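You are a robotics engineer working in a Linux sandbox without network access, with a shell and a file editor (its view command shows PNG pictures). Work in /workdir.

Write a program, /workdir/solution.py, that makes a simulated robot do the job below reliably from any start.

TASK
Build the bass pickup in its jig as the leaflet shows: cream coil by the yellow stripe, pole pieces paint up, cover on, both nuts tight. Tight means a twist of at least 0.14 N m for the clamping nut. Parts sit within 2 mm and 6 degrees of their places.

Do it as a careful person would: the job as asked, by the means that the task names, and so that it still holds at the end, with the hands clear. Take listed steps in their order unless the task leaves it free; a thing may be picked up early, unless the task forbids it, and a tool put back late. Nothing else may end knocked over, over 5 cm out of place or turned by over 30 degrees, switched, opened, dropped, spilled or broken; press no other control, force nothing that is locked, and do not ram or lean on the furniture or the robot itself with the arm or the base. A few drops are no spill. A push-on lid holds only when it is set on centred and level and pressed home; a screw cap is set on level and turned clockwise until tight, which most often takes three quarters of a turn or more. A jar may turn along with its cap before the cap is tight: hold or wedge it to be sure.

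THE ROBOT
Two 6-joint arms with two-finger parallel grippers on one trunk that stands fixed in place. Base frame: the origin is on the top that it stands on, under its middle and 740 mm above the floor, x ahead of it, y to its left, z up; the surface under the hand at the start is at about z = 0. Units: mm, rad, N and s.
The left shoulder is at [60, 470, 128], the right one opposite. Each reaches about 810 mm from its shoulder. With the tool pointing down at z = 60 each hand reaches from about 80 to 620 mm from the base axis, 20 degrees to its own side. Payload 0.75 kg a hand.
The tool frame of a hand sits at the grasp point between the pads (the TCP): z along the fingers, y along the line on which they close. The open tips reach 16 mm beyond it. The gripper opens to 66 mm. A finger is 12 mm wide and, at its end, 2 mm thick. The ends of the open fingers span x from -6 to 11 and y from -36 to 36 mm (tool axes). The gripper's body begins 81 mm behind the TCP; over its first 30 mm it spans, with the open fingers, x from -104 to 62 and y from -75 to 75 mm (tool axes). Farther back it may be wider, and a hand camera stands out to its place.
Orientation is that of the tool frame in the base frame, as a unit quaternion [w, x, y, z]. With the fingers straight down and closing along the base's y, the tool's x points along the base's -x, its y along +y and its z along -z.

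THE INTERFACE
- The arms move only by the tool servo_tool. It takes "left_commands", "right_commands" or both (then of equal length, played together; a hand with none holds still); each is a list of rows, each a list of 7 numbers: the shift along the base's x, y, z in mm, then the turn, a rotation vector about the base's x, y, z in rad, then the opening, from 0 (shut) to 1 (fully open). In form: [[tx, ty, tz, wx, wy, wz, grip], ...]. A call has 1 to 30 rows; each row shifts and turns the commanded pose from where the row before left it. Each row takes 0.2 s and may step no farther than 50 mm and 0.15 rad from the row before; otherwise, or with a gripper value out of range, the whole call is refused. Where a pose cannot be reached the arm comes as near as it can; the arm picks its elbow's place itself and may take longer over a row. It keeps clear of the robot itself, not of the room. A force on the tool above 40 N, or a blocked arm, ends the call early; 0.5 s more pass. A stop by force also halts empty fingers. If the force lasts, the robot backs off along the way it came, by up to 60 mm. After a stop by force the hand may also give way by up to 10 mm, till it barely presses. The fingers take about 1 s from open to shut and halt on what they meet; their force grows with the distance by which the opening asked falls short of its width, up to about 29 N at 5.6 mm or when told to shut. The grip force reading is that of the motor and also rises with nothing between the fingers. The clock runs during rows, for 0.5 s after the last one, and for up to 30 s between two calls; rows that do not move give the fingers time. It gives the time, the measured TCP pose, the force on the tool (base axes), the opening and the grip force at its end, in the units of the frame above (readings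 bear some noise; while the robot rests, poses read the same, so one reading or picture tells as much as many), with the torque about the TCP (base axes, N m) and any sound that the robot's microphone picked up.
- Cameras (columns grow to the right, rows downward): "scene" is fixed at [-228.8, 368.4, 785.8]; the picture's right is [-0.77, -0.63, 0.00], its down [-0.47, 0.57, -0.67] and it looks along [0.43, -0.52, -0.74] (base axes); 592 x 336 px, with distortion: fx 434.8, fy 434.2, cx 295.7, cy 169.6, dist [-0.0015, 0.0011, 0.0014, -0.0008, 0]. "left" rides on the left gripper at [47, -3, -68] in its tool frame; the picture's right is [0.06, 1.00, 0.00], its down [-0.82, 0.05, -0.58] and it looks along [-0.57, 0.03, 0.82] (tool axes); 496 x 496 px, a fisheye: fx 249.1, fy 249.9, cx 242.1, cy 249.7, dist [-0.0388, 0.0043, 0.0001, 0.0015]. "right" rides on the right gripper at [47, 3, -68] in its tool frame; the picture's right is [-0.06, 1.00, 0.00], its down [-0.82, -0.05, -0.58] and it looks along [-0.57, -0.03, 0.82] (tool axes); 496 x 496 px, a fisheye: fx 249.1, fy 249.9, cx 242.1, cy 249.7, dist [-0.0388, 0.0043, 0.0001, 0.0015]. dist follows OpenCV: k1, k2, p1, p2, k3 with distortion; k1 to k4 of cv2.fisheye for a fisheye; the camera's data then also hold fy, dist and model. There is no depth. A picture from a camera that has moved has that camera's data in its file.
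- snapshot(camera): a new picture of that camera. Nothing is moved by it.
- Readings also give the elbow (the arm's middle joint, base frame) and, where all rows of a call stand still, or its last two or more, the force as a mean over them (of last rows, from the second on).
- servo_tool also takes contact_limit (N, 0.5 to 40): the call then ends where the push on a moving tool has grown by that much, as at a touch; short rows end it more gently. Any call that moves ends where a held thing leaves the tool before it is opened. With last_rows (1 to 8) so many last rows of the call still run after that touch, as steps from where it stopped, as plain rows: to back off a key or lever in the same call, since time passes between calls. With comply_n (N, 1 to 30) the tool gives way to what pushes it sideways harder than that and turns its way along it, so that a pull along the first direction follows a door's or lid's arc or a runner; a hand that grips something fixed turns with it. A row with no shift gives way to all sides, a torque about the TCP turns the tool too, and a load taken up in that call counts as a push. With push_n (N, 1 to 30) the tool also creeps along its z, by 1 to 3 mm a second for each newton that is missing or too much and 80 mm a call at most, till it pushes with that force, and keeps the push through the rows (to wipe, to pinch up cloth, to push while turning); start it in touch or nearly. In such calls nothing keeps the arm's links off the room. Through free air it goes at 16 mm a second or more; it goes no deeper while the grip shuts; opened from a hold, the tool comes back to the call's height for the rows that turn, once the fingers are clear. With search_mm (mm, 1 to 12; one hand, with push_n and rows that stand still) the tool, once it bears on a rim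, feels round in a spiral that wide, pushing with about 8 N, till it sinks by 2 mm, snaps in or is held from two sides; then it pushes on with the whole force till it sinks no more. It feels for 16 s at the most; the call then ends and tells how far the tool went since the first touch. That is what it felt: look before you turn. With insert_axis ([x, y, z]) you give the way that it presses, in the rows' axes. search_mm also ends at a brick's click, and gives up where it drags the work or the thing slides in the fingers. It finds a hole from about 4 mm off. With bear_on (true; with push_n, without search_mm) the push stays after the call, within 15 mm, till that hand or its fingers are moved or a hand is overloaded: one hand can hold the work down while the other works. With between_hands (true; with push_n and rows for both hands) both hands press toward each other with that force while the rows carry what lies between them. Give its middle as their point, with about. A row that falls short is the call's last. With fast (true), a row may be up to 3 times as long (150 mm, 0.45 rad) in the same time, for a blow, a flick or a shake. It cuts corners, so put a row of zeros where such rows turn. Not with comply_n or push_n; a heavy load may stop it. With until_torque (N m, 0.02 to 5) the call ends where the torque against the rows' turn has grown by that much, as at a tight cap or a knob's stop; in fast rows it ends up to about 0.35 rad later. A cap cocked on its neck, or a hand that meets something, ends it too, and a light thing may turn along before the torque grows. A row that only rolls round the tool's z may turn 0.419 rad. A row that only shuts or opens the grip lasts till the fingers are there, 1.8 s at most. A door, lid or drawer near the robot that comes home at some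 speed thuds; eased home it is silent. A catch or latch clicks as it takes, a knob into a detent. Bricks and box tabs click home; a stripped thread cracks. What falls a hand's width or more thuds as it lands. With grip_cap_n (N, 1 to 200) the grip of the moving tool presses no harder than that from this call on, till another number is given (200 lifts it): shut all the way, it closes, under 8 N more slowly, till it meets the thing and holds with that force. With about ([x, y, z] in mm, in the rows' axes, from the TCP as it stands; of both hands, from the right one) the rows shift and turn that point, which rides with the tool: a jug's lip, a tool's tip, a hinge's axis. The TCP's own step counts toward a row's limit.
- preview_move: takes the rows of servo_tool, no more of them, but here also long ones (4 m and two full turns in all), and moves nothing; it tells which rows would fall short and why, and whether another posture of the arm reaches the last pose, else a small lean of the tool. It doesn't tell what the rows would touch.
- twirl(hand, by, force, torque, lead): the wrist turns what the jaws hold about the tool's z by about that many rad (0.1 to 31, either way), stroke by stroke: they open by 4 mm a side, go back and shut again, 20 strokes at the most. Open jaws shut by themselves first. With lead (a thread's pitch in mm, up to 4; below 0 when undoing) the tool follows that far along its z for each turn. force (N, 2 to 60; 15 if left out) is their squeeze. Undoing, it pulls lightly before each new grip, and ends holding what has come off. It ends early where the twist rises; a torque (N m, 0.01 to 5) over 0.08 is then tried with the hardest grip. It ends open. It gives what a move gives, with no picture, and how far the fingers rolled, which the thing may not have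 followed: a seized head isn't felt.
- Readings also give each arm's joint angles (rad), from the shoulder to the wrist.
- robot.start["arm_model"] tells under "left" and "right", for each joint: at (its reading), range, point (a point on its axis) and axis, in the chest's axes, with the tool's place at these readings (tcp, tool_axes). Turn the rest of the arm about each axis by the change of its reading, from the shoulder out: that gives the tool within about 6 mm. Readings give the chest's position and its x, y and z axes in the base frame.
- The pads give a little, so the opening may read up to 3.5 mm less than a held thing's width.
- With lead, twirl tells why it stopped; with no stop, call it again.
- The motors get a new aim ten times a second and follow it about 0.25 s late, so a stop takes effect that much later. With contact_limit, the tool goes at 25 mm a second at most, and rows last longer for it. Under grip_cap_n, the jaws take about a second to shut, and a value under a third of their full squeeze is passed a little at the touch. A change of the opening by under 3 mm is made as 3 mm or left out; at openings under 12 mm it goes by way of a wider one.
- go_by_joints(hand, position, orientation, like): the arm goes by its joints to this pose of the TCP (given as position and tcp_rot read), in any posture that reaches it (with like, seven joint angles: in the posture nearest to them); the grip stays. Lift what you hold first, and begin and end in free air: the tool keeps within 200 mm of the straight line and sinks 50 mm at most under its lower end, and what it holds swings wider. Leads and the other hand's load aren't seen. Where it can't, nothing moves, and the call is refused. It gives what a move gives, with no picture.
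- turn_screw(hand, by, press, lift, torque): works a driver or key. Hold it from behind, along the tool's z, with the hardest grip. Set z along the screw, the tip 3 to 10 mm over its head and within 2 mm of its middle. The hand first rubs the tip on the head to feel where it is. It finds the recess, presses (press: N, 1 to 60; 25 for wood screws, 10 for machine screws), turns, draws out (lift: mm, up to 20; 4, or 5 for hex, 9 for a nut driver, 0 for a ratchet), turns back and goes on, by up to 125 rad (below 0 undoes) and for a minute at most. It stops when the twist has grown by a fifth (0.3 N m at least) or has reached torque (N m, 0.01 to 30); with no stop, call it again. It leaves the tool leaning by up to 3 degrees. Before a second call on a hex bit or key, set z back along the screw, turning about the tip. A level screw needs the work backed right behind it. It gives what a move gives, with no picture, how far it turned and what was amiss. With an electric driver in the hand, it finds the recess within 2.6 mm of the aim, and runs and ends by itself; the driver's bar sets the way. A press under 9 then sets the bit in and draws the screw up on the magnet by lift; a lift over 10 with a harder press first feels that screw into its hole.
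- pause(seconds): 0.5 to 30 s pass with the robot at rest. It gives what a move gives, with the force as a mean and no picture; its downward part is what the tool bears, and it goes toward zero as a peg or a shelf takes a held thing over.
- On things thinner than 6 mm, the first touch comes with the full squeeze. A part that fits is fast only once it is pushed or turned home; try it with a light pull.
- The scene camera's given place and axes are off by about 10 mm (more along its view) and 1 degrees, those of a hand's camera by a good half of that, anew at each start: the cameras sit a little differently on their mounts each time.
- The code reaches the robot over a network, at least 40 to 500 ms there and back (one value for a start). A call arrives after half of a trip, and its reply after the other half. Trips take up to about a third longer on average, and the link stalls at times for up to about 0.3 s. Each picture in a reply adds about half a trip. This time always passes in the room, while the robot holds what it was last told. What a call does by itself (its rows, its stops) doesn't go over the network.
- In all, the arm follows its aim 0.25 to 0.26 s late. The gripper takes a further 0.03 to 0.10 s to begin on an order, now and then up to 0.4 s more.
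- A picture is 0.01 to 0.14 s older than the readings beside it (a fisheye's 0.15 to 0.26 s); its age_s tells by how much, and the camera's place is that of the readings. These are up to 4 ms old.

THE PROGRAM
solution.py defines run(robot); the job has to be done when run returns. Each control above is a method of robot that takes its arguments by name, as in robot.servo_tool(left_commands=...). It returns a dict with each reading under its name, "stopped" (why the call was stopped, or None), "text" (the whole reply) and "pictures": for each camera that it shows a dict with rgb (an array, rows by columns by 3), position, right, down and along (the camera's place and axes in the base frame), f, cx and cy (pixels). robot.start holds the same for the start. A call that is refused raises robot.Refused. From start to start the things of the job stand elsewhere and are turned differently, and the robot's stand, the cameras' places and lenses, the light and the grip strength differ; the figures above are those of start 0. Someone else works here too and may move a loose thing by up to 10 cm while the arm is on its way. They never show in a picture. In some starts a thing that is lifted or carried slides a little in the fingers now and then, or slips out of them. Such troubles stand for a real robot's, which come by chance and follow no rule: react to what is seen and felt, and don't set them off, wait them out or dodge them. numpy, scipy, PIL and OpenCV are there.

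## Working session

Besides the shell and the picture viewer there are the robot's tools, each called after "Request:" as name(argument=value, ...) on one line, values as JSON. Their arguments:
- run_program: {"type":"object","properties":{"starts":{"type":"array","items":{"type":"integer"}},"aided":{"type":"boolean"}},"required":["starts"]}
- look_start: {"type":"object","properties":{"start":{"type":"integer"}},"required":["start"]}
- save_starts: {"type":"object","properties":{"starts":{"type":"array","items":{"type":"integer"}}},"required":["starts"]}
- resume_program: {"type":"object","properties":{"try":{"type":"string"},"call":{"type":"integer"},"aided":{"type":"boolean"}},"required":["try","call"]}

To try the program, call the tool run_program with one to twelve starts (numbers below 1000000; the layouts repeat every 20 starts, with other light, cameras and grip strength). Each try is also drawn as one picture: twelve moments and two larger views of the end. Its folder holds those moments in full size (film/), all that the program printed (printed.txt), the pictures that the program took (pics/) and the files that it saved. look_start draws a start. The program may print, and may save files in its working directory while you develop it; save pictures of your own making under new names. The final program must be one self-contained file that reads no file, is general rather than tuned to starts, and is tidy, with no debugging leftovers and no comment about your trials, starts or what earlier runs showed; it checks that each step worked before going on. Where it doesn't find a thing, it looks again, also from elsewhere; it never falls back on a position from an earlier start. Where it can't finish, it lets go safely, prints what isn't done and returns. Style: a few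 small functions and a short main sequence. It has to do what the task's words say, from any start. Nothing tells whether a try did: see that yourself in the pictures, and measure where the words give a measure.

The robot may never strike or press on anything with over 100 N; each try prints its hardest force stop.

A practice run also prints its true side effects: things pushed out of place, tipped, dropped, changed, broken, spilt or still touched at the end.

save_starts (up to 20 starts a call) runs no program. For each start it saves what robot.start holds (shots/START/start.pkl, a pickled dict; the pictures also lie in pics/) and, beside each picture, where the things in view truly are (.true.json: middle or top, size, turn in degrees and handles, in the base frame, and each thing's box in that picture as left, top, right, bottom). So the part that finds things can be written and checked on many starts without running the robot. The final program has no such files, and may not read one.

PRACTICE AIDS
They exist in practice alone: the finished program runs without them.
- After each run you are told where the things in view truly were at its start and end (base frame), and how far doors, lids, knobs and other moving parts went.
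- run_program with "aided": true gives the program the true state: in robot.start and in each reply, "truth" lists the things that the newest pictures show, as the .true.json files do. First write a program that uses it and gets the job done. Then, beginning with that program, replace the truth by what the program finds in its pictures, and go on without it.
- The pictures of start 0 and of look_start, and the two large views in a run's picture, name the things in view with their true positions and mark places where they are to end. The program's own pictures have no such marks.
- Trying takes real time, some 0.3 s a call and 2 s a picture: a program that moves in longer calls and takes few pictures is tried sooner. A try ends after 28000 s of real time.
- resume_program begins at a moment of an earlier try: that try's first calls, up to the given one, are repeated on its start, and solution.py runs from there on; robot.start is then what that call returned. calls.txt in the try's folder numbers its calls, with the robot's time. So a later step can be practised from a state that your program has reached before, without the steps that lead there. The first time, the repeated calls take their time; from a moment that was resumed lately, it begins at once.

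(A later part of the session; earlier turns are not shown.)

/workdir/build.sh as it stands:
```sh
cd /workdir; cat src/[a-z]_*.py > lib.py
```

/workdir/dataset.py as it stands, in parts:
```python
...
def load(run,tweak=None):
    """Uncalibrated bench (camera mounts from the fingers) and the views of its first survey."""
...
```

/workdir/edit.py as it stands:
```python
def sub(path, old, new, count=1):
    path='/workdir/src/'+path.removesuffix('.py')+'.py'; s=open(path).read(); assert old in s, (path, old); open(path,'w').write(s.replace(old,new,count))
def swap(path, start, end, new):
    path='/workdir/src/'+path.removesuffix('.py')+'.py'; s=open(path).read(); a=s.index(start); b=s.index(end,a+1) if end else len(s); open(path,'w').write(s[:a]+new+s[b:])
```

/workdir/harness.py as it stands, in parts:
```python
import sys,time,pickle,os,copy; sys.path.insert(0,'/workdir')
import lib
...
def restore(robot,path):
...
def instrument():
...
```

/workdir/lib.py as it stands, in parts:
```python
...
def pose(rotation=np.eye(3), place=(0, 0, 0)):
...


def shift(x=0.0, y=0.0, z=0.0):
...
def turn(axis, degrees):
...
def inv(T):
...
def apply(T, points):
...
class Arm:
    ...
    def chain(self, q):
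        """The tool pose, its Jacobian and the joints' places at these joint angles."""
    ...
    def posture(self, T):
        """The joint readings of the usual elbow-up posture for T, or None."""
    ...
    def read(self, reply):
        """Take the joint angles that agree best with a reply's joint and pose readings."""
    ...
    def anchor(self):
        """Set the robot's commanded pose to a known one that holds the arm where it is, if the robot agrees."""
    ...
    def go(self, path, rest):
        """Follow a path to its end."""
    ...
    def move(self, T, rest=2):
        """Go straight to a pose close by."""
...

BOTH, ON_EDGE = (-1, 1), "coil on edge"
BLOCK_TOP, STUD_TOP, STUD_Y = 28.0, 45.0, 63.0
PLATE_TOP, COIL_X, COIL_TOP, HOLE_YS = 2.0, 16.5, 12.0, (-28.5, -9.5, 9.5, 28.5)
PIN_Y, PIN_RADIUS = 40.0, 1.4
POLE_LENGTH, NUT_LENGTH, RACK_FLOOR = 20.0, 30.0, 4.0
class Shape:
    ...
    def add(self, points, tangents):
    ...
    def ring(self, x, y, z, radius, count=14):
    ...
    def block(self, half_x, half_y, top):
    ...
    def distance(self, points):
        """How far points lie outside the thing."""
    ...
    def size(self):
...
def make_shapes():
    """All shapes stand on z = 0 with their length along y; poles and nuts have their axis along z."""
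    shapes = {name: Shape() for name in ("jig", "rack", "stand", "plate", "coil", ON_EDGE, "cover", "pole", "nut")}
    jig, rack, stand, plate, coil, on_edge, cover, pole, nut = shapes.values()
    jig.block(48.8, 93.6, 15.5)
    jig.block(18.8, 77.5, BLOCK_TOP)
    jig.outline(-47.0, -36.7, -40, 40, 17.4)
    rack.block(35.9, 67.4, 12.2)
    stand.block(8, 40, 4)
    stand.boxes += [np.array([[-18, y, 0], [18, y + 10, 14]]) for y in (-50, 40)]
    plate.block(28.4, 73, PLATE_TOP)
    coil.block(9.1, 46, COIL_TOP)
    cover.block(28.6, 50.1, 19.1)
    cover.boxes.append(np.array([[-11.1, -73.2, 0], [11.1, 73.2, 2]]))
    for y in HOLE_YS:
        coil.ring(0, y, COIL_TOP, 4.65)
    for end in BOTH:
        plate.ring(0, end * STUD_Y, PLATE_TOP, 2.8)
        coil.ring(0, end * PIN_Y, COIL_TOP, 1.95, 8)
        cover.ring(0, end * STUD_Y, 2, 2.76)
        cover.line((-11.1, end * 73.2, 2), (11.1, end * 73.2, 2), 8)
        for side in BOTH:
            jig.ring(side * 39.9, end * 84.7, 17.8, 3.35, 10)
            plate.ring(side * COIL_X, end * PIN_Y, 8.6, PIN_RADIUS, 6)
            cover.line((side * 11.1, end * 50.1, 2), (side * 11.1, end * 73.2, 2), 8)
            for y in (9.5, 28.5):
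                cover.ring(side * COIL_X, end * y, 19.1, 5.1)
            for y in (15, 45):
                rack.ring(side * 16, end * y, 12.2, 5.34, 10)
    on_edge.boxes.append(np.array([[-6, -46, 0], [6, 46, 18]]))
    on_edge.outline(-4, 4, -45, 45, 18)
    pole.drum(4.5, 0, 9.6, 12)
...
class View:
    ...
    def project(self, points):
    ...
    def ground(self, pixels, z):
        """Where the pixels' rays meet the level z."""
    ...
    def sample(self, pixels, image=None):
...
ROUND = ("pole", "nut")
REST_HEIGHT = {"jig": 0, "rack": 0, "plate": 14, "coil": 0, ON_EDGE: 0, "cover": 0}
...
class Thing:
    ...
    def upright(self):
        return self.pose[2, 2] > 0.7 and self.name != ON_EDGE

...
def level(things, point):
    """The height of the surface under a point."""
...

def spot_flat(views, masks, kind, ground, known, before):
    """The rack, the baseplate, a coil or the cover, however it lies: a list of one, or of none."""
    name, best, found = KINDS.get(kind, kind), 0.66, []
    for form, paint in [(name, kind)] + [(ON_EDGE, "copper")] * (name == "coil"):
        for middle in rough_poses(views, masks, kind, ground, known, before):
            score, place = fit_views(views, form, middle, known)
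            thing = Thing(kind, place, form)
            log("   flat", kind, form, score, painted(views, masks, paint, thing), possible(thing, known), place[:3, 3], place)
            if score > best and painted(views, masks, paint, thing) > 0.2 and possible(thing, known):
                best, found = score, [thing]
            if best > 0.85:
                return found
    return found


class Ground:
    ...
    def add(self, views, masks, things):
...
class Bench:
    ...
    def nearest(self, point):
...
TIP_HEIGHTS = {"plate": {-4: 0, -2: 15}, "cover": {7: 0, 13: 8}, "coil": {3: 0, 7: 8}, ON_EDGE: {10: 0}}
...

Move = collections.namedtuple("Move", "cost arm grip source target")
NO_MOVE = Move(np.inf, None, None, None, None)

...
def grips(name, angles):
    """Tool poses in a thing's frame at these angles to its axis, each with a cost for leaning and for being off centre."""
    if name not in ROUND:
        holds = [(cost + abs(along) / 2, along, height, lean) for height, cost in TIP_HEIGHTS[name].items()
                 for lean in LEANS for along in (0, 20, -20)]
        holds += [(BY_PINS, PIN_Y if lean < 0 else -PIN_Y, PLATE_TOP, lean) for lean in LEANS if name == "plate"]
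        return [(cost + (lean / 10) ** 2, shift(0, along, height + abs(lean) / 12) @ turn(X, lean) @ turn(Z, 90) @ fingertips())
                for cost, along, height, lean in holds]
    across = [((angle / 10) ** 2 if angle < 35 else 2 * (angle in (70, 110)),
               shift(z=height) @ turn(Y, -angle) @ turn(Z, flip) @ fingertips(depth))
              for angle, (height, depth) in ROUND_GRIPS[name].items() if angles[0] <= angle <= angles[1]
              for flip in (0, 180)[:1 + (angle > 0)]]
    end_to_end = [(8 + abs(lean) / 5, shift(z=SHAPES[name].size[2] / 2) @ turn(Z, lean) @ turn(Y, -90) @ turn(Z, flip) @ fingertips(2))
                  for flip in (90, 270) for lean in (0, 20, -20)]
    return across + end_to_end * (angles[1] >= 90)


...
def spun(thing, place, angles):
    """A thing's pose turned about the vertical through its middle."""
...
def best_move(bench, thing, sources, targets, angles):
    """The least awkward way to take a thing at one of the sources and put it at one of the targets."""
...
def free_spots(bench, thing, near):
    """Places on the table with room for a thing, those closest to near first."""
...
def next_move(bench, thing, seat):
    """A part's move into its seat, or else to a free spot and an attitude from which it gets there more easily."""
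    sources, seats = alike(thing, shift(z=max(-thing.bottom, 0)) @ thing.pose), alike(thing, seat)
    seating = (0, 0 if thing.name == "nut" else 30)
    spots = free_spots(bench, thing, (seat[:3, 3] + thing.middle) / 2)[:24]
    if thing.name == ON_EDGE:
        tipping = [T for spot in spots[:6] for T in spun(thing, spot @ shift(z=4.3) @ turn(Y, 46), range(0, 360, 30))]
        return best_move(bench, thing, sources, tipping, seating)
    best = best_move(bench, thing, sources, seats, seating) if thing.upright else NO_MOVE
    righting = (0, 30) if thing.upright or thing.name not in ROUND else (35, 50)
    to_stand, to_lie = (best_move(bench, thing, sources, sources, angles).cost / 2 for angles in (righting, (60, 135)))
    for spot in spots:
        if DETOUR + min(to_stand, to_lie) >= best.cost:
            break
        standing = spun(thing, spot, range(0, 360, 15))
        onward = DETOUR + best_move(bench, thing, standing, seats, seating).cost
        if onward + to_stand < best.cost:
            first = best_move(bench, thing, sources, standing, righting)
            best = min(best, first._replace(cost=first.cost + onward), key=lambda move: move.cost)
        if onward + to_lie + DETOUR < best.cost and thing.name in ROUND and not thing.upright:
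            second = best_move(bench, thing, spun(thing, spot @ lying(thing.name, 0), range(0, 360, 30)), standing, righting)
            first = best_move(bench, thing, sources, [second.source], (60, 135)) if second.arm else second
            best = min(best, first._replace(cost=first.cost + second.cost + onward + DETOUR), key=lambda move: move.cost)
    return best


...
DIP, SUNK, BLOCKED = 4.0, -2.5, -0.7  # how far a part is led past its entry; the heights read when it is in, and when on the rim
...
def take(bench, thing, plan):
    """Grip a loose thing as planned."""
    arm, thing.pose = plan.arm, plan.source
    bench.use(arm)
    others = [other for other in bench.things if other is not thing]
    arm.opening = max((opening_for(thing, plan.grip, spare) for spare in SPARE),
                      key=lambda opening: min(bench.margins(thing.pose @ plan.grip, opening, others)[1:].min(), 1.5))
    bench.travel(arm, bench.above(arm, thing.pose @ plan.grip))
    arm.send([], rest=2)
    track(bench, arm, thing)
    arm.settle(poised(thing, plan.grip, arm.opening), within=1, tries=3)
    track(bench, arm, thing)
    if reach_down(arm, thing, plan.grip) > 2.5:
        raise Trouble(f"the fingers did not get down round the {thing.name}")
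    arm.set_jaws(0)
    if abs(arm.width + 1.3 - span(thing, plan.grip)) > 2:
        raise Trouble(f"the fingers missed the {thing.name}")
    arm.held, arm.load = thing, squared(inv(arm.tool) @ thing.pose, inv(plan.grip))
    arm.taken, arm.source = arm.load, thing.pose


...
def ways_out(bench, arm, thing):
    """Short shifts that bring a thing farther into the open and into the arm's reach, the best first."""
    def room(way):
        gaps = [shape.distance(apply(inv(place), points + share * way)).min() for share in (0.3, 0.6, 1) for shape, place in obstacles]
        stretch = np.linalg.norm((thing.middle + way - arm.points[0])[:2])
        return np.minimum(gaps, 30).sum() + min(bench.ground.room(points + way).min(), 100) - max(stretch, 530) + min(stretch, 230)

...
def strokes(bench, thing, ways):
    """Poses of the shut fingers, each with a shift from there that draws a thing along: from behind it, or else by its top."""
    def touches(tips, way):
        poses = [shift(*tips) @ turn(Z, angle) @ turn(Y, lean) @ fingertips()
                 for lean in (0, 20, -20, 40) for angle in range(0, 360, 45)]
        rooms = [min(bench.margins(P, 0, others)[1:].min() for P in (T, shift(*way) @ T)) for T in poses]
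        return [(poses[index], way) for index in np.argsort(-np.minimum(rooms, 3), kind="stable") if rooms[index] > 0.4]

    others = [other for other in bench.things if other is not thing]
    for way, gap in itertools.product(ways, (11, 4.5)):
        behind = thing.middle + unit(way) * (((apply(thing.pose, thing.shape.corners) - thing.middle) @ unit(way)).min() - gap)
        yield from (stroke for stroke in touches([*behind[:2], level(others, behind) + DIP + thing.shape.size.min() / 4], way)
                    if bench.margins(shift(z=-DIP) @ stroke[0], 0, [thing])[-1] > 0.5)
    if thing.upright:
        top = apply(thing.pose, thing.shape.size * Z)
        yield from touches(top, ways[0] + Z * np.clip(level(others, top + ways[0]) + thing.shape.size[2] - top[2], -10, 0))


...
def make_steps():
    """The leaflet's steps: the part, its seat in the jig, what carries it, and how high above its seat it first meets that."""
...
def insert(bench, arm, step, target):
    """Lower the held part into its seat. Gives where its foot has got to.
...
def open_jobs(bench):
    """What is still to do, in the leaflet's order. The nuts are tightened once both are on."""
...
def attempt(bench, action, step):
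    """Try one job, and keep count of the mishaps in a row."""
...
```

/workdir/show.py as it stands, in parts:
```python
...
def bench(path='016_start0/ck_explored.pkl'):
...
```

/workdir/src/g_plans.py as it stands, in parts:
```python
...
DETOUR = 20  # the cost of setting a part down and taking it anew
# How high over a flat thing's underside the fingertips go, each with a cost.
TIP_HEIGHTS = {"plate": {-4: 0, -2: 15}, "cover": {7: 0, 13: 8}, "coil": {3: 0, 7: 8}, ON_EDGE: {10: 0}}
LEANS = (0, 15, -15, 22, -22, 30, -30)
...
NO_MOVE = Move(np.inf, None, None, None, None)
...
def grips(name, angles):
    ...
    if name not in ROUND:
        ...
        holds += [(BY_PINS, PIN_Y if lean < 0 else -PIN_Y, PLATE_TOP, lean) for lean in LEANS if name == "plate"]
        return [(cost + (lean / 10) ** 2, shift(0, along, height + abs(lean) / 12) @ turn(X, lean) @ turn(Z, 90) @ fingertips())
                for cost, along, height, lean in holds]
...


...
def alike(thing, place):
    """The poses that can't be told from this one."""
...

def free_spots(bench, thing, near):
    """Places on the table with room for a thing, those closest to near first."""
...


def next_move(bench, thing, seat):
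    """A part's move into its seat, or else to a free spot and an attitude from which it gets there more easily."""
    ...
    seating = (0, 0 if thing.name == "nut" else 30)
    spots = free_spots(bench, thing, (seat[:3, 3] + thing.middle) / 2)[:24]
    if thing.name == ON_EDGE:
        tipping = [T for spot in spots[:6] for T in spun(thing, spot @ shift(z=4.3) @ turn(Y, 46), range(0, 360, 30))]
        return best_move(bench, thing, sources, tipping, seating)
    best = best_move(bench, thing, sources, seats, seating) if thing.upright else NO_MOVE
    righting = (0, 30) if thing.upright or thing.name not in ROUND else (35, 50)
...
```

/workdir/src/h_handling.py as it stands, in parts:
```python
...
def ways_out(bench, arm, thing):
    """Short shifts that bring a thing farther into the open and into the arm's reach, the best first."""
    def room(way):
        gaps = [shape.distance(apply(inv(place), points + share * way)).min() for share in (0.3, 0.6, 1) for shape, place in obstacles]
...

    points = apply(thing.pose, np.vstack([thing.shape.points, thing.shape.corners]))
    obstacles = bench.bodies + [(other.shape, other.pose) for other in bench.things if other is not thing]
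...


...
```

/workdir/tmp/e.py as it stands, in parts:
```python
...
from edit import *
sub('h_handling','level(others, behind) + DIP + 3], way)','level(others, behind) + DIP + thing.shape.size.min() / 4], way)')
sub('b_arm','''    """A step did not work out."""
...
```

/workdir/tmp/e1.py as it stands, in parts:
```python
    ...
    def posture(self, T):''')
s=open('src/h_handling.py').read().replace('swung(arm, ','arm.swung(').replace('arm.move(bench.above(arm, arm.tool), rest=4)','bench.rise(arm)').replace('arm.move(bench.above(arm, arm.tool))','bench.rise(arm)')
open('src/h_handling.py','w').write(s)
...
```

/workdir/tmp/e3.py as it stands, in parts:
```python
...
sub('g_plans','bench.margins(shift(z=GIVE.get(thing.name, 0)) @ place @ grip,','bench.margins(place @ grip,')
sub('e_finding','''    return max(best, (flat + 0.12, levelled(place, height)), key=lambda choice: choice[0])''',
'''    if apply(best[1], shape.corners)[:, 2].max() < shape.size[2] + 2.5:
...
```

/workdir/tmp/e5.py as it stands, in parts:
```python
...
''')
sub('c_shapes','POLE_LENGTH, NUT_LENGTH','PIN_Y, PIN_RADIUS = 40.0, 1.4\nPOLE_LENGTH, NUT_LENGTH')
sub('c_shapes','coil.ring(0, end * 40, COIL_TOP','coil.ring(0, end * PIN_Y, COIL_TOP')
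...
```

```bash
cd /workdir; cat > tmp/e14.py <<'E'
import sys; sys.path.insert(0,'/workdir')
from edit import *
sub('c_shapes','''BOTH, ON_EDGE = (-1, 1), "coil on edge"''','''BOTH, ON_EDGE, OVERTURNED = (-1, 1), "coil on edge", "overturned plate"''')
sub('c_shapes','PIN_Y, PIN_RADIUS = 40.0, 1.4','PIN_Y, PIN_TOP, PIN_RADIUS = 40.0, 8.6, 1.4')
sub('c_shapes','"plate", "coil", ON_EDGE, "cover", "pole", "nut")}','"plate", OVERTURNED, "coil", ON_EDGE, "cover", "pole", "nut")}')
sub('c_shapes','stand, plate, coil, on_edge,','stand, plate, overturned, coil, on_edge,')
sub('c_shapes','''    plate.block(28.4, 73, PLATE_TOP)
''','''    plate.block(28.4, 73, PLATE_TOP)
    overturned.block(28.4, 73, PIN_TOP)
''')
sub('c_shapes','''        plate.ring(0, end * STUD_Y, PLATE_TOP, 2.8)
''','''        plate.ring(0, end * STUD_Y, PLATE_TOP, 2.8)
        overturned.ring(0, end * STUD_Y, PIN_TOP, 2.8)
''')
sub('c_shapes','end * PIN_Y, 8.6, PIN_RADIUS','end * PIN_Y, PIN_TOP, PIN_RADIUS')
sub('e_finding','self.name != ON_EDGE','self.name not in (ON_EDGE, OVERTURNED)')
sub('e_finding','''def spot_flat(views''','''def right_side(views, plate):
    """The baseplate as it was found; or, if it is neither flat on the mat nor on its stand and shows no pins, as overturned."""
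    if plate.pose[2, 3] in (0, REST_HEIGHT["plate"]):
        return plate
    pins, contrasts = apply(plate.pose, [(x * COIL_X, y * PIN_Y, PIN_TOP / 2) for x in BOTH for y in BOTH]), []
    for view in sorted(views, key=lambda view: np.linalg.norm(view.camera[:3, 3] - plate.middle))[:6]:
        detail = cv2.dilate(np.abs(view.image - cv2.GaussianBlur(view.image, (0, 0), 2.5)).max(2), np.ones((5, 5), np.uint8))
        pixels = view.project(apply(inv(view.camera), pins))
        contrasts += list(view.sample(pixels, detail)[view.sample(pixels, view.usable) > 0.99])
    if len(contrasts) < 6 or np.median(contrasts) > 8:
        return plate
    return Thing("plate", plate.pose @ shift(z=PLATE_TOP - PIN_TOP), OVERTURNED)


def spot_flat(views''')
sub('e_finding','best, found = score, [thing]','best, found = score, [right_side(views, thing) if name == "plate" else thing]')
sub('g_plans','''    if name not in ROUND:
        holds = [(cost + abs(along) / 2, along, height, lean) for height, cost in TIP_HEIGHTS[name].items()
                 for lean in LEANS for along in (0, 20, -20)]
''','''    if name not in ROUND:
        holds = [(cost + abs(along) / 2, along, height, lean) for height, cost in TIP_HEIGHTS.get(name, {}).items()
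                 for lean in LEANS for along in (0, 20, -20)]
        holds += [(0, 55 * end, 1, -lean * end) for end in BOTH for lean in (25, 33, 40) if name == OVERTURNED]
''')
sub('g_plans','''    if thing.name == ON_EDGE:
        tipping = [T for spot in spots[:6] for T in spun(thing, spot @ shift(z=4.3) @ turn(Y, 46), range(0, 360, 30))]
        return best_move(bench, thing, sources, tipping, seating)
''','''    if thing.name in TIPPED:
        tipping = [spot @ turn(Z, angle) @ T for spot in spots[:6] for angle in range(0, 360, 30) for T in TIPPED[thing.name]]
        return best_move(bench, thing, sources, tipping, seating)
''')
sub('g_plans','''
Move = collections''','''# Poses over a spot from which a part that lies the wrong way tips onto its underside when it is let go.
TIPPED = {ON_EDGE: [shift(-6.5, 0, 4.3) @ turn(Y, 46)],
          OVERTURNED: [shift(0, 73 * end) @ turn(X, 115 * end) @ shift(0, 73 * end, -PIN_TOP) for end in BOTH]}

Move = collections''')
sub('h_handling','''        return np.minimum(gaps, 30).sum() + min(''','''        clearance = np.minimum(gaps, 30).sum() + 5 * np.minimum(np.add(gaps, 2), 0).sum()
        return clearance + min(''')
sub('h_handling','''    others = [other for other in bench.things if other is not thing]
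    for way, gap in itertools''','''    others, thickness = [other for other in bench.things if other is not thing], thing.shape.size.min()
    for way, gap in itertools''')
sub('h_handling','level(others, behind) + DIP + thing.shape.size.min() / 4]','level(others, behind) + DIP + min(thickness / 4, thickness - 4)]')
E
python tmp/e14.py && sh build.sh; grep -n "^def levelled" -A6 src/*.py; cat > tmp/plan14.py <<'E'
import sys,pickle; sys.path.insert(0,'/workdir')
import harness; from harness import *
b,n=pickle.load(open('runs/108_start115/ck_seen.pkl','rb')); plate=[t for t in b.things if t.kind=='plate'][0]
for a in b.arms: a.barred=lambda p:[False]
arm=b.nearest(plate.middle); ways=ways_out(b,arm,plate); print(np.array(ways).tolist())
for i,(T,w) in enumerate(strokes(b,plate,ways)):
    ok=all(arm.posture(P) is not None for P in (T,shift(*w)@T))
    if ok: print(i,apply(T,[3,0,16]),T[:3,2],T[:3,0],w); break
for run,ck in (('107_start114','seen'),('108_start115','seen')):
    b,n=pickle.load(open(f'runs/{run}/ck_{ck}.pkl','rb')); plate=[t for t in b.things if t.kind=='plate'][0]
    for a in b.arms: a.barred=lambda p:[False]
    t=Thing('plate',plate.pose@shift(z=-6.6) if '114' in run else shift(0,130)@plate.pose,OVERTURNED); b.things=[x for x in b.things if x.kind!='plate']+[t]; t0=time.time()
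    m=next_move(b,t,b.jig.pose@make_steps()[0].seat); print(len(free_spots(b,t,t.middle)),m.cost,round(time.time()-t0,1))
    if m.arm: print(m.arm.hand,m.target[:3,3],m.arm.posture(m.source@m.grip),m.arm.posture(m.target@m.grip),(m.target@m.grip)[:3,2:].T)
E
python tmp/plan14.py
```

```text
src/a_geometry.py:76:def levelled(T, z):
src/a_geometry.py-77-    """T laid flat at the height z."""
src/a_geometry.py-78-    return shift(*T[:2, 3], z) @ turn(Z, heading(T[:3, 0]))
[[-36.95518130045147, -15.307337294603586, 0.0], [-15.307337294603588, 36.95518130045147, 0.0], [15.307337294603593, 36.95518130045147, 0.0], [28.284271247461902, 28.2842712474619, 0.0], [-40.0, 4.898587196589413e-15, 0.0], [2.4492935982947065e-15, 40.0, 0.0]]
1 [132.75  36.82  17.5 ] [ 0.  0. -1.] [-1.  0.  0.] [-36.96 -15.31   0.  ]
1 inf 0.1
0 inf 0.1
```

```bash
cd /workdir; cat > tmp/e15.py <<'E'
import sys; sys.path.insert(0,'/workdir')
from edit import *
s=open('src/g_plans.py').read()
a,b=s.index('def free_spots'),s.index('def next_move')
s=s[:a]+'''def clearances(bench, thing, points):
    """How far points on the table lie from everything but this thing."""
    obstacles = bench.bodies + [(other.shape, other.pose) for other in bench.things if other is not thing]
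    return np.min([bench.ground.room(points) - 20] + [shape.distance(apply(inv(place), points)) for shape, place in obstacles], 0)


def free_spots(bench, thing, near, width=None):
    """Places on the table with room for a thing, or for this width of it, those closest to near first."""
    spots = np.array([(x, y, 5.0) for x in range(130, 420, 40) for y in range(-320, 321, 40)])
    spots = spots[clearances(bench, thing, spots) > (width or thing.shape.size.max()) / 2 + 25]
    return [shift(x, y) for x, y, _ in sorted(spots, key=lambda spot: np.linalg.norm(spot - near))]


def tipping_poses(bench, thing):
    """Poses from which a part that lies the wrong way tips over onto a free strip of the table."""
    width, length = thing.shape.size[:2]
    spine = np.linspace([0, 10 - length / 2, 5], [0, length / 2 - 10, 5], 5)
    strips = [spot @ turn(Z, angle) for spot in free_spots(bench, thing, thing.middle, width) for angle in range(0, 360, 30)]
    strips = [strip for strip in strips if clearances(bench, thing, apply(strip, spine)).min() > width / 2 + 22]
    return [strip @ T for strip in strips[:150] for T in TIPPED[thing.name]]


'''+s[b:]
open('src/g_plans.py','w').write(s)
sub('g_plans','''    spots = free_spots(bench, thing, (seat[:3, 3] + thing.middle) / 2)[:24]
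    if thing.name in TIPPED:
        tipping = [spot @ turn(Z, angle) @ T for spot in spots[:6] for angle in range(0, 360, 30) for T in TIPPED[thing.name]]
        return best_move(bench, thing, sources, tipping, seating)
''','''    if thing.name in TIPPED:
        return best_move(bench, thing, sources, tipping_poses(bench, thing), seating)
    spots = free_spots(bench, thing, (seat[:3, 3] + thing.middle) / 2)[:24]
''')
s=open('src/h_handling.py').read()
a,b=s.index('    def room(way):'),s.index('    points = apply(thing.pose, np.vstack([thing.shape.points')
s=s[:a]+'''    def gaps(way):
        return np.array([shape.distance(apply(inv(place), points + way)).min() for shape, place in obstacles])

    def room(way):
        along, stretch = np.array([gaps(share * way) for share in (0.3, 0.6, 1)]), np.linalg.norm((thing.middle + way - shoulder)[:2])
        clearance = np.minimum(along, 30).sum() - 60 * (along < np.minimum(gaps(0), 0) - 1).sum()
        return clearance + min(bench.ground.room(points + way).min(), 100) - max(stretch, 530) + min(stretch, 230)

'''+s[b:]
s=s.replace('''    points = apply(thing.pose, np.vstack([thing.shape.points, thing.shape.corners]))''','''    points, shoulder = apply(thing.pose, np.vstack([thing.shape.points, thing.shape.corners])), arm.points[0]''')
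open('src/h_handling.py','w').write(s)
E
python tmp/e15.py && sh build.sh; sed -i 's/len(free_spots(b,t,t.middle))/len(tipping_poses(b,t))/' tmp/plan14.py; python tmp/plan14.py
```

```text
[[2.4492935982947065e-15, 40.0, 0.0]]
0 [ 79.82 -69.77   2.  ] [-0.34  0.   -0.94] [-0.94  0.    0.34] [ 0. 40.  0.]
92 38.6260471354596 0.4
left [ 330.   -289.94   69.79] [ 1.28 -0.18  2.65  0.55  0.28  2.35] [ 1.08  1.12  0.73  2.1   0.55 -2.12] [[  -0.     -1.     -0.  ]
 [ 330.   -247.9   121.34]]
40 inf 0.4
```

```bash
cd /workdir; cat > tmp/e16.py <<'E'
import sys; sys.path.insert(0,'/workdir')
from edit import *
s=open('src/g_plans.py').read()
a,b=s.index('def tipping_poses'),s.index('def next_move')
s=s[:a]+'''def tipping_move(bench, thing, sources):
    """The move that tips a part over onto a free strip of the table, or else lays it where that can be done."""
    width, length = thing.shape.size[:2]
    spine = np.linspace([0, 10 - length / 2, 5], [0, length / 2 - 10, 5], 5)
    strips = [spot @ turn(Z, angle) for spot in free_spots(bench, thing, thing.middle, width) for angle in range(0, 360, 30)]
    strips = [strip for strip in strips if clearances(bench, thing, apply(strip, spine)).min() > width / 2 + 20]
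    tipped = [strip @ T for strip in strips for T in TIPPED[thing.name]]
    direct, second = (best_move(bench, thing, places, tipped, (25, 40)) for places in (sources, strips))
    if direct.cost <= second.cost + 2 * DETOUR:
        return direct
    return min(best_move(bench, thing, sources, alike(thing, second.source), (0, 30)), direct, key=lambda move: move.arm is None)


'''+s[b:]
open('src/g_plans.py','w').write(s)
sub('g_plans','return best_move(bench, thing, sources, tipping_poses(bench, thing), seating)','return tipping_move(bench, thing, sources)')
sub('g_plans','''TIP_HEIGHTS.get(name, {}).items()''','''TIP_HEIGHTS[name].items()''')
sub('g_plans','''        holds += [(0, 55 * end, 1, -lean * end) for end in BOTH for lean in (25, 33, 40) if name == OVERTURNED]
''','')
sub('g_plans','''        return [(cost + (lean / 10) ** 2, shift(0, along''','''        if name == OVERTURNED and angles[0] > 0:
            holds = [(0, 55 * end, 1, -lean * end) for end in BOTH for lean in (25, 33, 40)]
        return [(cost + (lean / 10) ** 2, shift(0, along''')
sub('g_plans','ON_EDGE: {10: 0}}','ON_EDGE: {10: 0}, OVERTURNED: {2: 0}}')
sub('g_plans','turn(X, 115 * end)','turn(X, 110 * end)')
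E
python tmp/e16.py && sh build.sh; cat > tmp/plan15.py <<'E'
import sys,pickle; sys.path.insert(0,'/workdir')
import harness; from harness import *
for run,ck in (('107_start114','seen'),('108_start115','seen')):
    b,n=pickle.load(open(f'runs/{run}/ck_{ck}.pkl','rb')); plate=[t for t in b.things if t.kind=='plate'][0]
    for a in b.arms: a.barred=lambda p:[False]
    t=Thing('plate',plate.pose@shift(z=-6.6) if '114' in run else shift(0,130)@plate.pose,OVERTURNED); b.things=[x for x in b.things if x.kind!='plate']+[t]
    for k in range(2):
        t0=time.time(); m=next_move(b,t,b.jig.pose@make_steps()[0].seat); print(m.cost,round(time.time()-t0,1))
        if not m.arm: break
        print(m.arm.hand,m.target[:3,3],m.target[:3,2],m.arm.posture(m.source@m.grip),m.arm.posture(m.target@m.grip),(m.target@m.grip)[:3,2:].T.tolist())
        if m.target[2,2]<.9: break
        t.pose=m.target
E
python tmp/plan15.py
```

```text
46.20062915735841 0.8
left [ 358.06 -288.6    71.54] [-0.47  0.81 -0.34] [ 1.29 -0.17  2.63  0.52  0.3  -0.75] [ 1.24  1.07  0.76 -2.23  0.27 -0.82] [[0.4980973490458727, -0.862729915662821, -0.08715574274765821], [339.10240510730284, -255.765828116923, 120.57337437429686]]
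18.831110769688024 0.7
right [ 370. -320.    0.] [0. 0. 1.] [ 1.52  0.88  0.9   0.03  1.12 -0.1 ] [ 0.58  0.14  2.19 -0.34  0.74  1.33] [[0.22414386804201328, -0.12940952255126048, -0.9659258262890683], [368.9232470225412, -319.3783363786134, 19.481270355932654]]
6.591190935827854 0.4
right [ 261.94 -271.4    71.54] [ 0.47 -0.81 -0.34] [ 0.86  0.09  2.31 -0.63  0.78  1.84] [-0.03  0.35  2.22  1.07  1.79  0.46] [[-0.4980973490458729, 0.8627299156628209, -0.08715574274765821], [280.89759489269716, -304.234171883077, 120.57337437429686]]
```

```bash
cd /workdir; cat > tmp/e17.py <<'E'
import sys; sys.path.insert(0,'/workdir')
from edit import *
s=open('src/g_plans.py').read()
a,b=s.index('    direct, second = (best_move'),s.index('def next_move')
s=s[:a]+'''    best = best_move(bench, thing, sources, tipped, (25, 40))
    for low in range(0, len(strips), 6):
        second = best_move(bench, thing, strips[low:low + 6], tipped, (25, 40)) if best.cost > 2 * DETOUR else NO_MOVE
        if second.cost + DETOUR < best.cost:
            first = best_move(bench, thing, sources, alike(thing, second.source), (0, 30))
            best = min(best, first._replace(cost=first.cost + second.cost + DETOUR), key=lambda move: move.cost)
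    return best


'''+s[b:]
open('src/g_plans.py','w').write(s)
E
python tmp/e17.py && sh build.sh; python tmp/plan15.py; cat > solution.py <<'E'
import sys,os; sys.path.insert(0,'/workdir')
import harness, lib, numpy as np
harness.instrument()
def run(robot):
    s=os.getcwd().split('start')[-1]
    b=harness.restore(robot,f'106_start{s}/ck_explored.pkl')
    for a in b.arms:
        a.read(robot.start); a.command=a.chain(a.q)[0]; a.anchor()
    b.things=[t for t in b.things if t.kind!='plate']
    b.working=b.arms[0]; b.mishaps=[b.working.tool]
    while sum(t.done for t in b.things)-3<1 and len(b.mishaps)<4: lib.attempt(b,*lib.open_jobs(b)[0])
E
```

```text
41.46571031235743 4.4
right [ 410. -320.    0.] [0. 0. 1.] [ 1.5   0.84  0.96 -0.03  1.08  0.  ] [ 0.53  0.22  2.06 -0.36  0.76  1.3 ] [[0.22414386804201328, -0.12940952255126048, -0.9659258262890683], [408.9232470225412, -319.3783363786134, 19.481270355932654]]
6.58523228941617 0.5
right [ 330.   -223.89   71.54] [-0.   -0.94 -0.34] [ 0.78  0.16  2.21 -0.66  0.76  1.78] [0.04 0.25 2.41 1.54 1.48 0.5 ] [[1.21998664834562e-16, 0.9961946980917455, -0.08715574274765821], [330.0, -261.79518978539426, 120.57337437429686]]
29.67279574932892 0.4
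left [410. 320.   0.] [0. 0. 1.] [ 1.51  0.01  2.36 -0.01  0.5  -0.03] [ 0.28  0.25  2.02  0.31  0.82 -1.5 ] [[-3.169619151431765e-17, -0.25881904510252074, -0.9659258262890683], [410.0, 321.24332724277315, 19.481270355932654]]
6.7032794461300576 0.2
left [410.   263.89  71.54] [ 0.    0.94 -0.34] [ 0.03  0.24  2.08  0.54  0.88 -1.9 ] [-0.08  0.41  2.1   1.42  1.54  0.66] [[0.0, -0.9961946980917455, -0.08715574274765821], [410.0, 301.79518978539426, 120.57337437429686]]
```

Request:
resume_program(try="105_start114", call=108)

```text
start 114: the program ran to its end; ended at 567 s after 266 calls; force stops 0; side effects: none; picture: runs/109_start114/film.png
truly, at the start (base frame, mm): pickup baseplate middle [183.0, 285.0, 18.0], turned -90.0 degrees; pickup coil middle [302.0, 229.0, 6.0], turned 87.0 degrees; pole piece middle [143.0, -134.0, 10.0], turned -110.0 degrees; pole piece middle [70.0, -115.0, 10.0], turned -47.0 degrees; pole piece middle [71.0, 6.0, 10.0], turned 42.0 degrees; pole piece middle [204.0, -230.0, 14.0], turned -90.0 degrees; pickup coil middle [327.0, 424.0, 6.0], turned 15.0 degrees; pole piece middle [251.0, -277.0, 10.0], turned 167.0 degrees; pole piece middle [242.0, -76.0, 10.0], turned 123.0 degrees; pole piece middle [263.0, -140.0, 10.0], turned 147.0 degrees; pickup cover middle [439.0, 315.0, 10.0], turned -8.0 degrees; clamping nut middle [369.0, -69.0, 11.0], turned 95.0 degrees; clamping nut middle [311.0, -84.0, 11.0], turned 128.0 degrees; leaflet middle [522.0, -17.0, 133.0], turned -88.0 degrees
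truly, at the end (base frame, mm): pickup baseplate middle [213.0, 50.0, 32.0], turned -90.0 degrees; pickup coil middle [302.0, 229.0, 6.0], turned 87.0 degrees; pole piece middle [143.0, -134.0, 10.0], turned -110.0 degrees; pole piece middle [70.0, -115.0, 10.0], turned -47.0 degrees; pole piece middle [71.0, 6.0, 10.0], turned 42.0 degrees; pole piece middle [204.0, -230.0, 14.0], turned -90.0 degrees; pickup coil middle [327.0, 424.0, 6.0], turned 15.0 degrees; pole piece middle [15.0, -79.0, 10.0], turned 154.0 degrees; pole piece middle [251.0, -277.0, 10.0], turned 167.0 degrees; pole piece middle [242.0, -76.0, 10.0], turned 123.0 degrees; pole piece middle [263.0, -140.0, 10.0], turned 147.0 degrees; pickup cover middle [439.0, 315.0, 10.0], turned -8.0 degrees; clamping nut middle [369.0, -69.0, 11.0], turned 95.0 degrees; clamping nut middle [311.0, -84.0, 11.0], turned 128.0 degrees; leaflet middle [522.0, -17.0, 133.0], turned -88.0 degrees
Mishap on trying to fit a plate: stopped in row 5 (right hand): the held thing left the tool; the commanded pose is now the measured one
```

```bash
cd /workdir; d=$(ls -d runs/*_start114 | tail -1); echo $d; grep -v "^ \[\|   round\|   flat" $d/log.txt | cut -c1-200 | tail -50
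```

```text
runs/109_start114
STOCK cover[438,316,10] cream[301,230,6] black[326,425,6] red[143,-132,10] red[70,-114,10] red[204,-227,14] blue[242,-74,10] blue[262,-137,10] blue[252,-275,10] blue[15,-78,10] nut~[369,-67,11] nut~[3
FETCH plate right 6.6 [ 410.29 -319.08    2.97] [-0. -0.  1.] to [ 330.   -223.89   71.54] lean 25
[18] track plate 1.00 136 [ 0.3 -0.1 -1.4 -0.1 -0.  -0.2]
   filled 1.0
[19] track plate 0.99 135 [ 0.   0.4 -0.4  0.1 -0.1 -0.1]
   filled 0.99
[20] load plate 0.86 107 [-0.1  1.1 -0.1  0.1  0.   0.1]
  lower 6.1 [ 0.04 -0.33  4.86] floor -4 F 2.7 r 340 overturned plate
  lower 0.6 [ 0.17 -0.32 -0.41] floor -4 F 3.1 r 340 overturned plate
  lower -4 [ 0.81 -0.03 -1.22] floor -4 F 10.3 r 341 overturned plate
STOCK cover[438,316,10] cream[301,230,6] black[326,425,6] red[143,-132,10] red[70,-114,10] red[204,-227,14] blue[242,-74,10] blue[262,-137,10] blue[252,-275,10] blue[15,-78,10] nut~[369,-67,11] nut~[3
FETCH plate right 42.9 [ 329.67 -284.09    1.  ] [0. 0. 1.] to [212.34  51.55  28.  ] lean 0
[24] track plate 0.88 141 [ 0.8  0.3 -0.6 -0.1  0.  -0.1]
   filled 0.88
[25] track plate 0.88 131 [-0.1 -0.1 -0.4  0.1 -0.   0.1]
   filled 0.82
  lined up 1 [-0.03 -0.25] 2.34
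  dip [ 0.4  -0.07  0.86] [-4.8 -2.1 17.8]
ODD 284 stopped in row 5 (right hand) the held thing left the tool; the commanded pose is now the measured one
STOP right [ 328.94 -322.18   76.81] stopped in row 5 (right hand): the held thing left the tool; the commanded pose is now the measured one
TROUBLE stopped in row 5 (right hand): the held thing left the tool; the commanded pose is now the measured one
checkpoint t285 call 285
STOCK cover[438,316,10] cream[301,230,6] black[326,425,6] red[143,-132,10] red[70,-114,10] red[204,-227,14] blue[242,-74,10] blue[262,-137,10] blue[15,-78,10] nut~[369,-67,11] nut~[311,-81,11] red[71,
[30] seated plate 0.11 14 [ 0.1  0.1 -0.8  0.1  0.   0.2]
   off [0.39 0.23 0.98] jig 0.98 266 
[31] seated plate 0.23 34 [ 0.2  0.1  1.4  0.5  0.2 -0.1]
   off [0.34 0.13 2.19] jig 0.85 261 
[32] seated plate 0.26 36 [ 0.1 -0.1  0.6 -1.4  0.2  0.3]
   off [0.46 0.31 2.37] jig 0.84 261 
FETCH plate right 42.9 [ 328.05 -286.18    1.  ] [0. 0. 1.] to [212.34  51.55  28.  ] lean 0
[33] track plate 0.86 137 [ 0.7  0.2 -0.5 -0.1  0.  -0.1]
   filled 0.86
[34] track plate 0.87 130 [-0.2  0.3 -0.3  0.1 -0.   0.1]
   filled 0.81
  lined up 5 [ 0.45 -0.06] 3.78
  dip [0.72 0.07 0.59] [-7.6 -4.6 12.4]
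[35] load plate 0.84 108 [ 0.5 -0.3 -0.7 -0.8 -0.  -0.5]
jig jig 0.99 173 [ 0.3  0.1 -0.4  0.  -0.1 -0.2]
[36] load plate 0.81 103 [ 0.5  0.4 -1.4 -1.1 -0.  -0.6]
jig jig 0.93 142 [-0.2  0.1 -0.   0.1  0.1  0. ]
[37] load plate 0.83 105 [ 0.6  0.3 -1.3 -1.4 -0.  -0.5]
  lined up 5 [0.14 0.41] 3.4
  dip [-0.02  0.05 -1.85] [-3.  -9.   3.2]
  stir 1.5 [ 0.71  0.27 -6.65] [1.3 7.2 3.2]
  lower 4.8 [-0.15  0.05  4.71] floor -2.5 F 0.7 r 508 plate
  lower -0.7 [-0.12 -0.16 -0.07] floor -2.5 F 9.5 r 508 plate
  lower -2.5 [-0.15 -0.16 -0.07] floor -2.5 F 12.5 r 508 plate
[38] seated plate 0.80 124 [-0.5 -0.1 -0.8  0.   0.9 -0.1]
   off [0.59 0.18 1.32] jig 0.61 169 
checkpoint s0 call 357
```

Request:
resume_program(try="105_start115", call=118)

```text
start 115: the program ran to its end; ended at 448 s after 132 calls; force stops 0; side effects: none; picture: runs/110_start115/film.png
truly, at the start (base frame, mm): pickup baseplate middle [133.0, 235.0, 18.0], turned -90.0 degrees; pickup coil middle [325.0, 18.0, 6.0], turned -156.0 degrees; pole piece middle [180.0, -239.0, 10.0], turned -40.0 degrees; pole piece middle [106.0, -132.0, 10.0], turned -35.0 degrees; pole piece middle [73.0, -97.0, 10.0], turned 93.0 degrees; pole piece middle [154.0, -280.0, 14.0], turned -90.0 degrees; pickup coil middle [224.0, 252.0, 6.0], turned 65.0 degrees; pole piece middle [-18.0, -213.0, 10.0], turned 29.0 degrees; pole piece middle [202.0, -365.0, 10.0], turned -145.0 degrees; pole piece middle [96.0, -238.0, 10.0], turned 146.0 degrees; pole piece middle [47.0, -283.0, 10.0], turned 171.0 degrees; pickup cover middle [321.0, 248.0, 10.0], turned -70.0 degrees; clamping nut middle [295.0, -65.0, 11.0], turned 29.0 degrees; clamping nut middle [293.0, -212.0, 11.0], turned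 169.0 degrees; leaflet middle [516.0, -78.0, 133.0], turned -88.0 degrees
truly, at the end (base frame, mm): pickup baseplate middle [163.0, 0.0, 32.0], turned -90.0 degrees; pickup coil middle [325.0, 18.0, 6.0], turned -156.0 degrees; pole piece middle [180.0, -239.0, 10.0], turned -40.0 degrees; pole piece middle [106.0, -132.0, 10.0], turned -35.0 degrees; pole piece middle [73.0, -97.0, 10.0], turned 93.0 degrees; pole piece middle [154.0, -280.0, 14.0], turned -90.0 degrees; pickup coil middle [224.0, 252.0, 6.0], turned 65.0 degrees; pole piece middle [-18.0, -213.0, 10.0], turned 29.0 degrees; pole piece middle [202.0, -365.0, 10.0], turned -145.0 degrees; pole piece middle [96.0, -238.0, 10.0], turned 146.0 degrees; pole piece middle [47.0, -283.0, 10.0], turned 171.0 degrees; pickup cover middle [321.0, 248.0, 10.0], turned -70.0 degrees; clamping nut middle [295.0, -65.0, 11.0], turned 29.0 degrees; clamping nut middle [293.0, -212.0, 11.0], turned 169.0 degrees; leaflet middle [516.0, -78.0, 133.0], turned -88.0 degrees
```

```bash
cd /workdir; d=$(ls -d runs/*_start115 | tail -1); echo $d; grep -v "^ \[\|   round\|   flat" $d/log.txt | cut -c1-160 | tail -50; python show.py 109_start114 18,20,21,24,35,38
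```

```text
runs/110_start115
checkpoint t95 call 95
STOCK cover[319,247,10] cream[324,18,6] black[222,251,6] red[180,-239,10] red[153,-280,14] blue[202,-365,10] blue[46,-283,10] blue[96,-239,10] blue[-19,-216,10]
[4] seated plate 0.08 11 [-0.5  0.2 -0.2  0.4 -0.3  0.8]
   off [1.49 0.58 0.89] jig 0.96 256 
[5] seated plate 0.22 33 [ 0.1  0.2  1.1  0.8 -0.1 -0. ]
   off [0.18 0.23 2.19] jig 0.84 255 
[6] seated plate 0.19 29 [-0.1 -0.   1.3 -0.8  0.1  0. ]
   off [0.11 0.04 2.42] jig 0.87 260 
STOCK cover[319,247,10] cream[324,18,6] black[222,251,6] red[180,-239,10] red[153,-280,14] blue[202,-365,10] blue[46,-283,10] blue[96,-239,10] blue[-19,-216,10]
DRAG plate [79.94 14.62  1.  ] [0. 0. 1.]
[11] track plate 0.86 108 [-0.4 -0.4  0.3 -0.1 -0.  -0.2]
   filled 0.68
  drag [ 0.51 -0.25  1.02] [-0.3, 5.5, 11.2]
  drag [-0.06  8.86  0.78] [3.2, -20.2, -1.3]
  drag [ 0.16 20.75  0.9 ] [3.1, -20.2, -1.3]
  drag [ 0.63 33.46  0.58] [2.4, -17.3, -2.4]
  drag [ 0.11 45.37  0.6 ] [2.7, -17.7, -1.7]
STOCK cover[319,247,10] cream[324,18,6] black[222,251,6] red[180,-239,10] red[153,-280,14] blue[202,-365,10] blue[46,-283,10] blue[96,-239,10] blue[-19,-216,10]
FETCH plate left 55.2 [79.37 50.26  1.  ] [0. 0. 1.] to [161.51  -1.22  28.  ] lean 22
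[16] track plate 0.89 143 [-1.   0.7 -1.6  0.1 -0.   0.2]
   filled 0.89
[17] track plate 0.85 129 [-0.4  0.1  0.4  0.1 -0.  -0.1]
   filled 0.81
  lined up 5 [-0.38 -0.28] 3.72
  dip [-0.07 -0.64  1.42] [ 0.   8.8 16. ]
[18] load plate 0.83 105 [-0.2  0.1  0.2 -0.4  0.  -0.1]
jig jig 0.99 139 [-0.   0.7 -0.1  0.   0.  -0.1]
[19] load plate 0.81 102 [-0.1 -0.7  0.1 -0.5  0.  -0.1]
jig jig 0.99 165 [ 0.4 -0.4 -0.3  0.1 -0.1  0.1]
[20] load plate 0.85 108 [-0.1  0.2 -0.4 -0.7 -0.  -0.1]
  lined up 1 [-0.03  0.18] 2.04
  dip [ 0.23 -0.15 -5.06] [-3.1  4.5  2. ]
  lower 6.4 [ 0.65 -0.2   3.81] floor -2.5 F 4.6 r 442 plate
  lower 0.9 [ 0.97 -0.96 -0.8 ] floor -2.5 F 10.9 r 442 plate
  lower -2.5 [ 0.99 -0.97 -0.82] floor -2.5 F 7.3 r 442 plate
[21] seated plate 0.81 129 [-0.2 -0.3 -0.5 -0.1 -0.1  0.3]
   off [0.6  0.46 0.68] jig 0.57 161 
checkpoint s0 call 225
```

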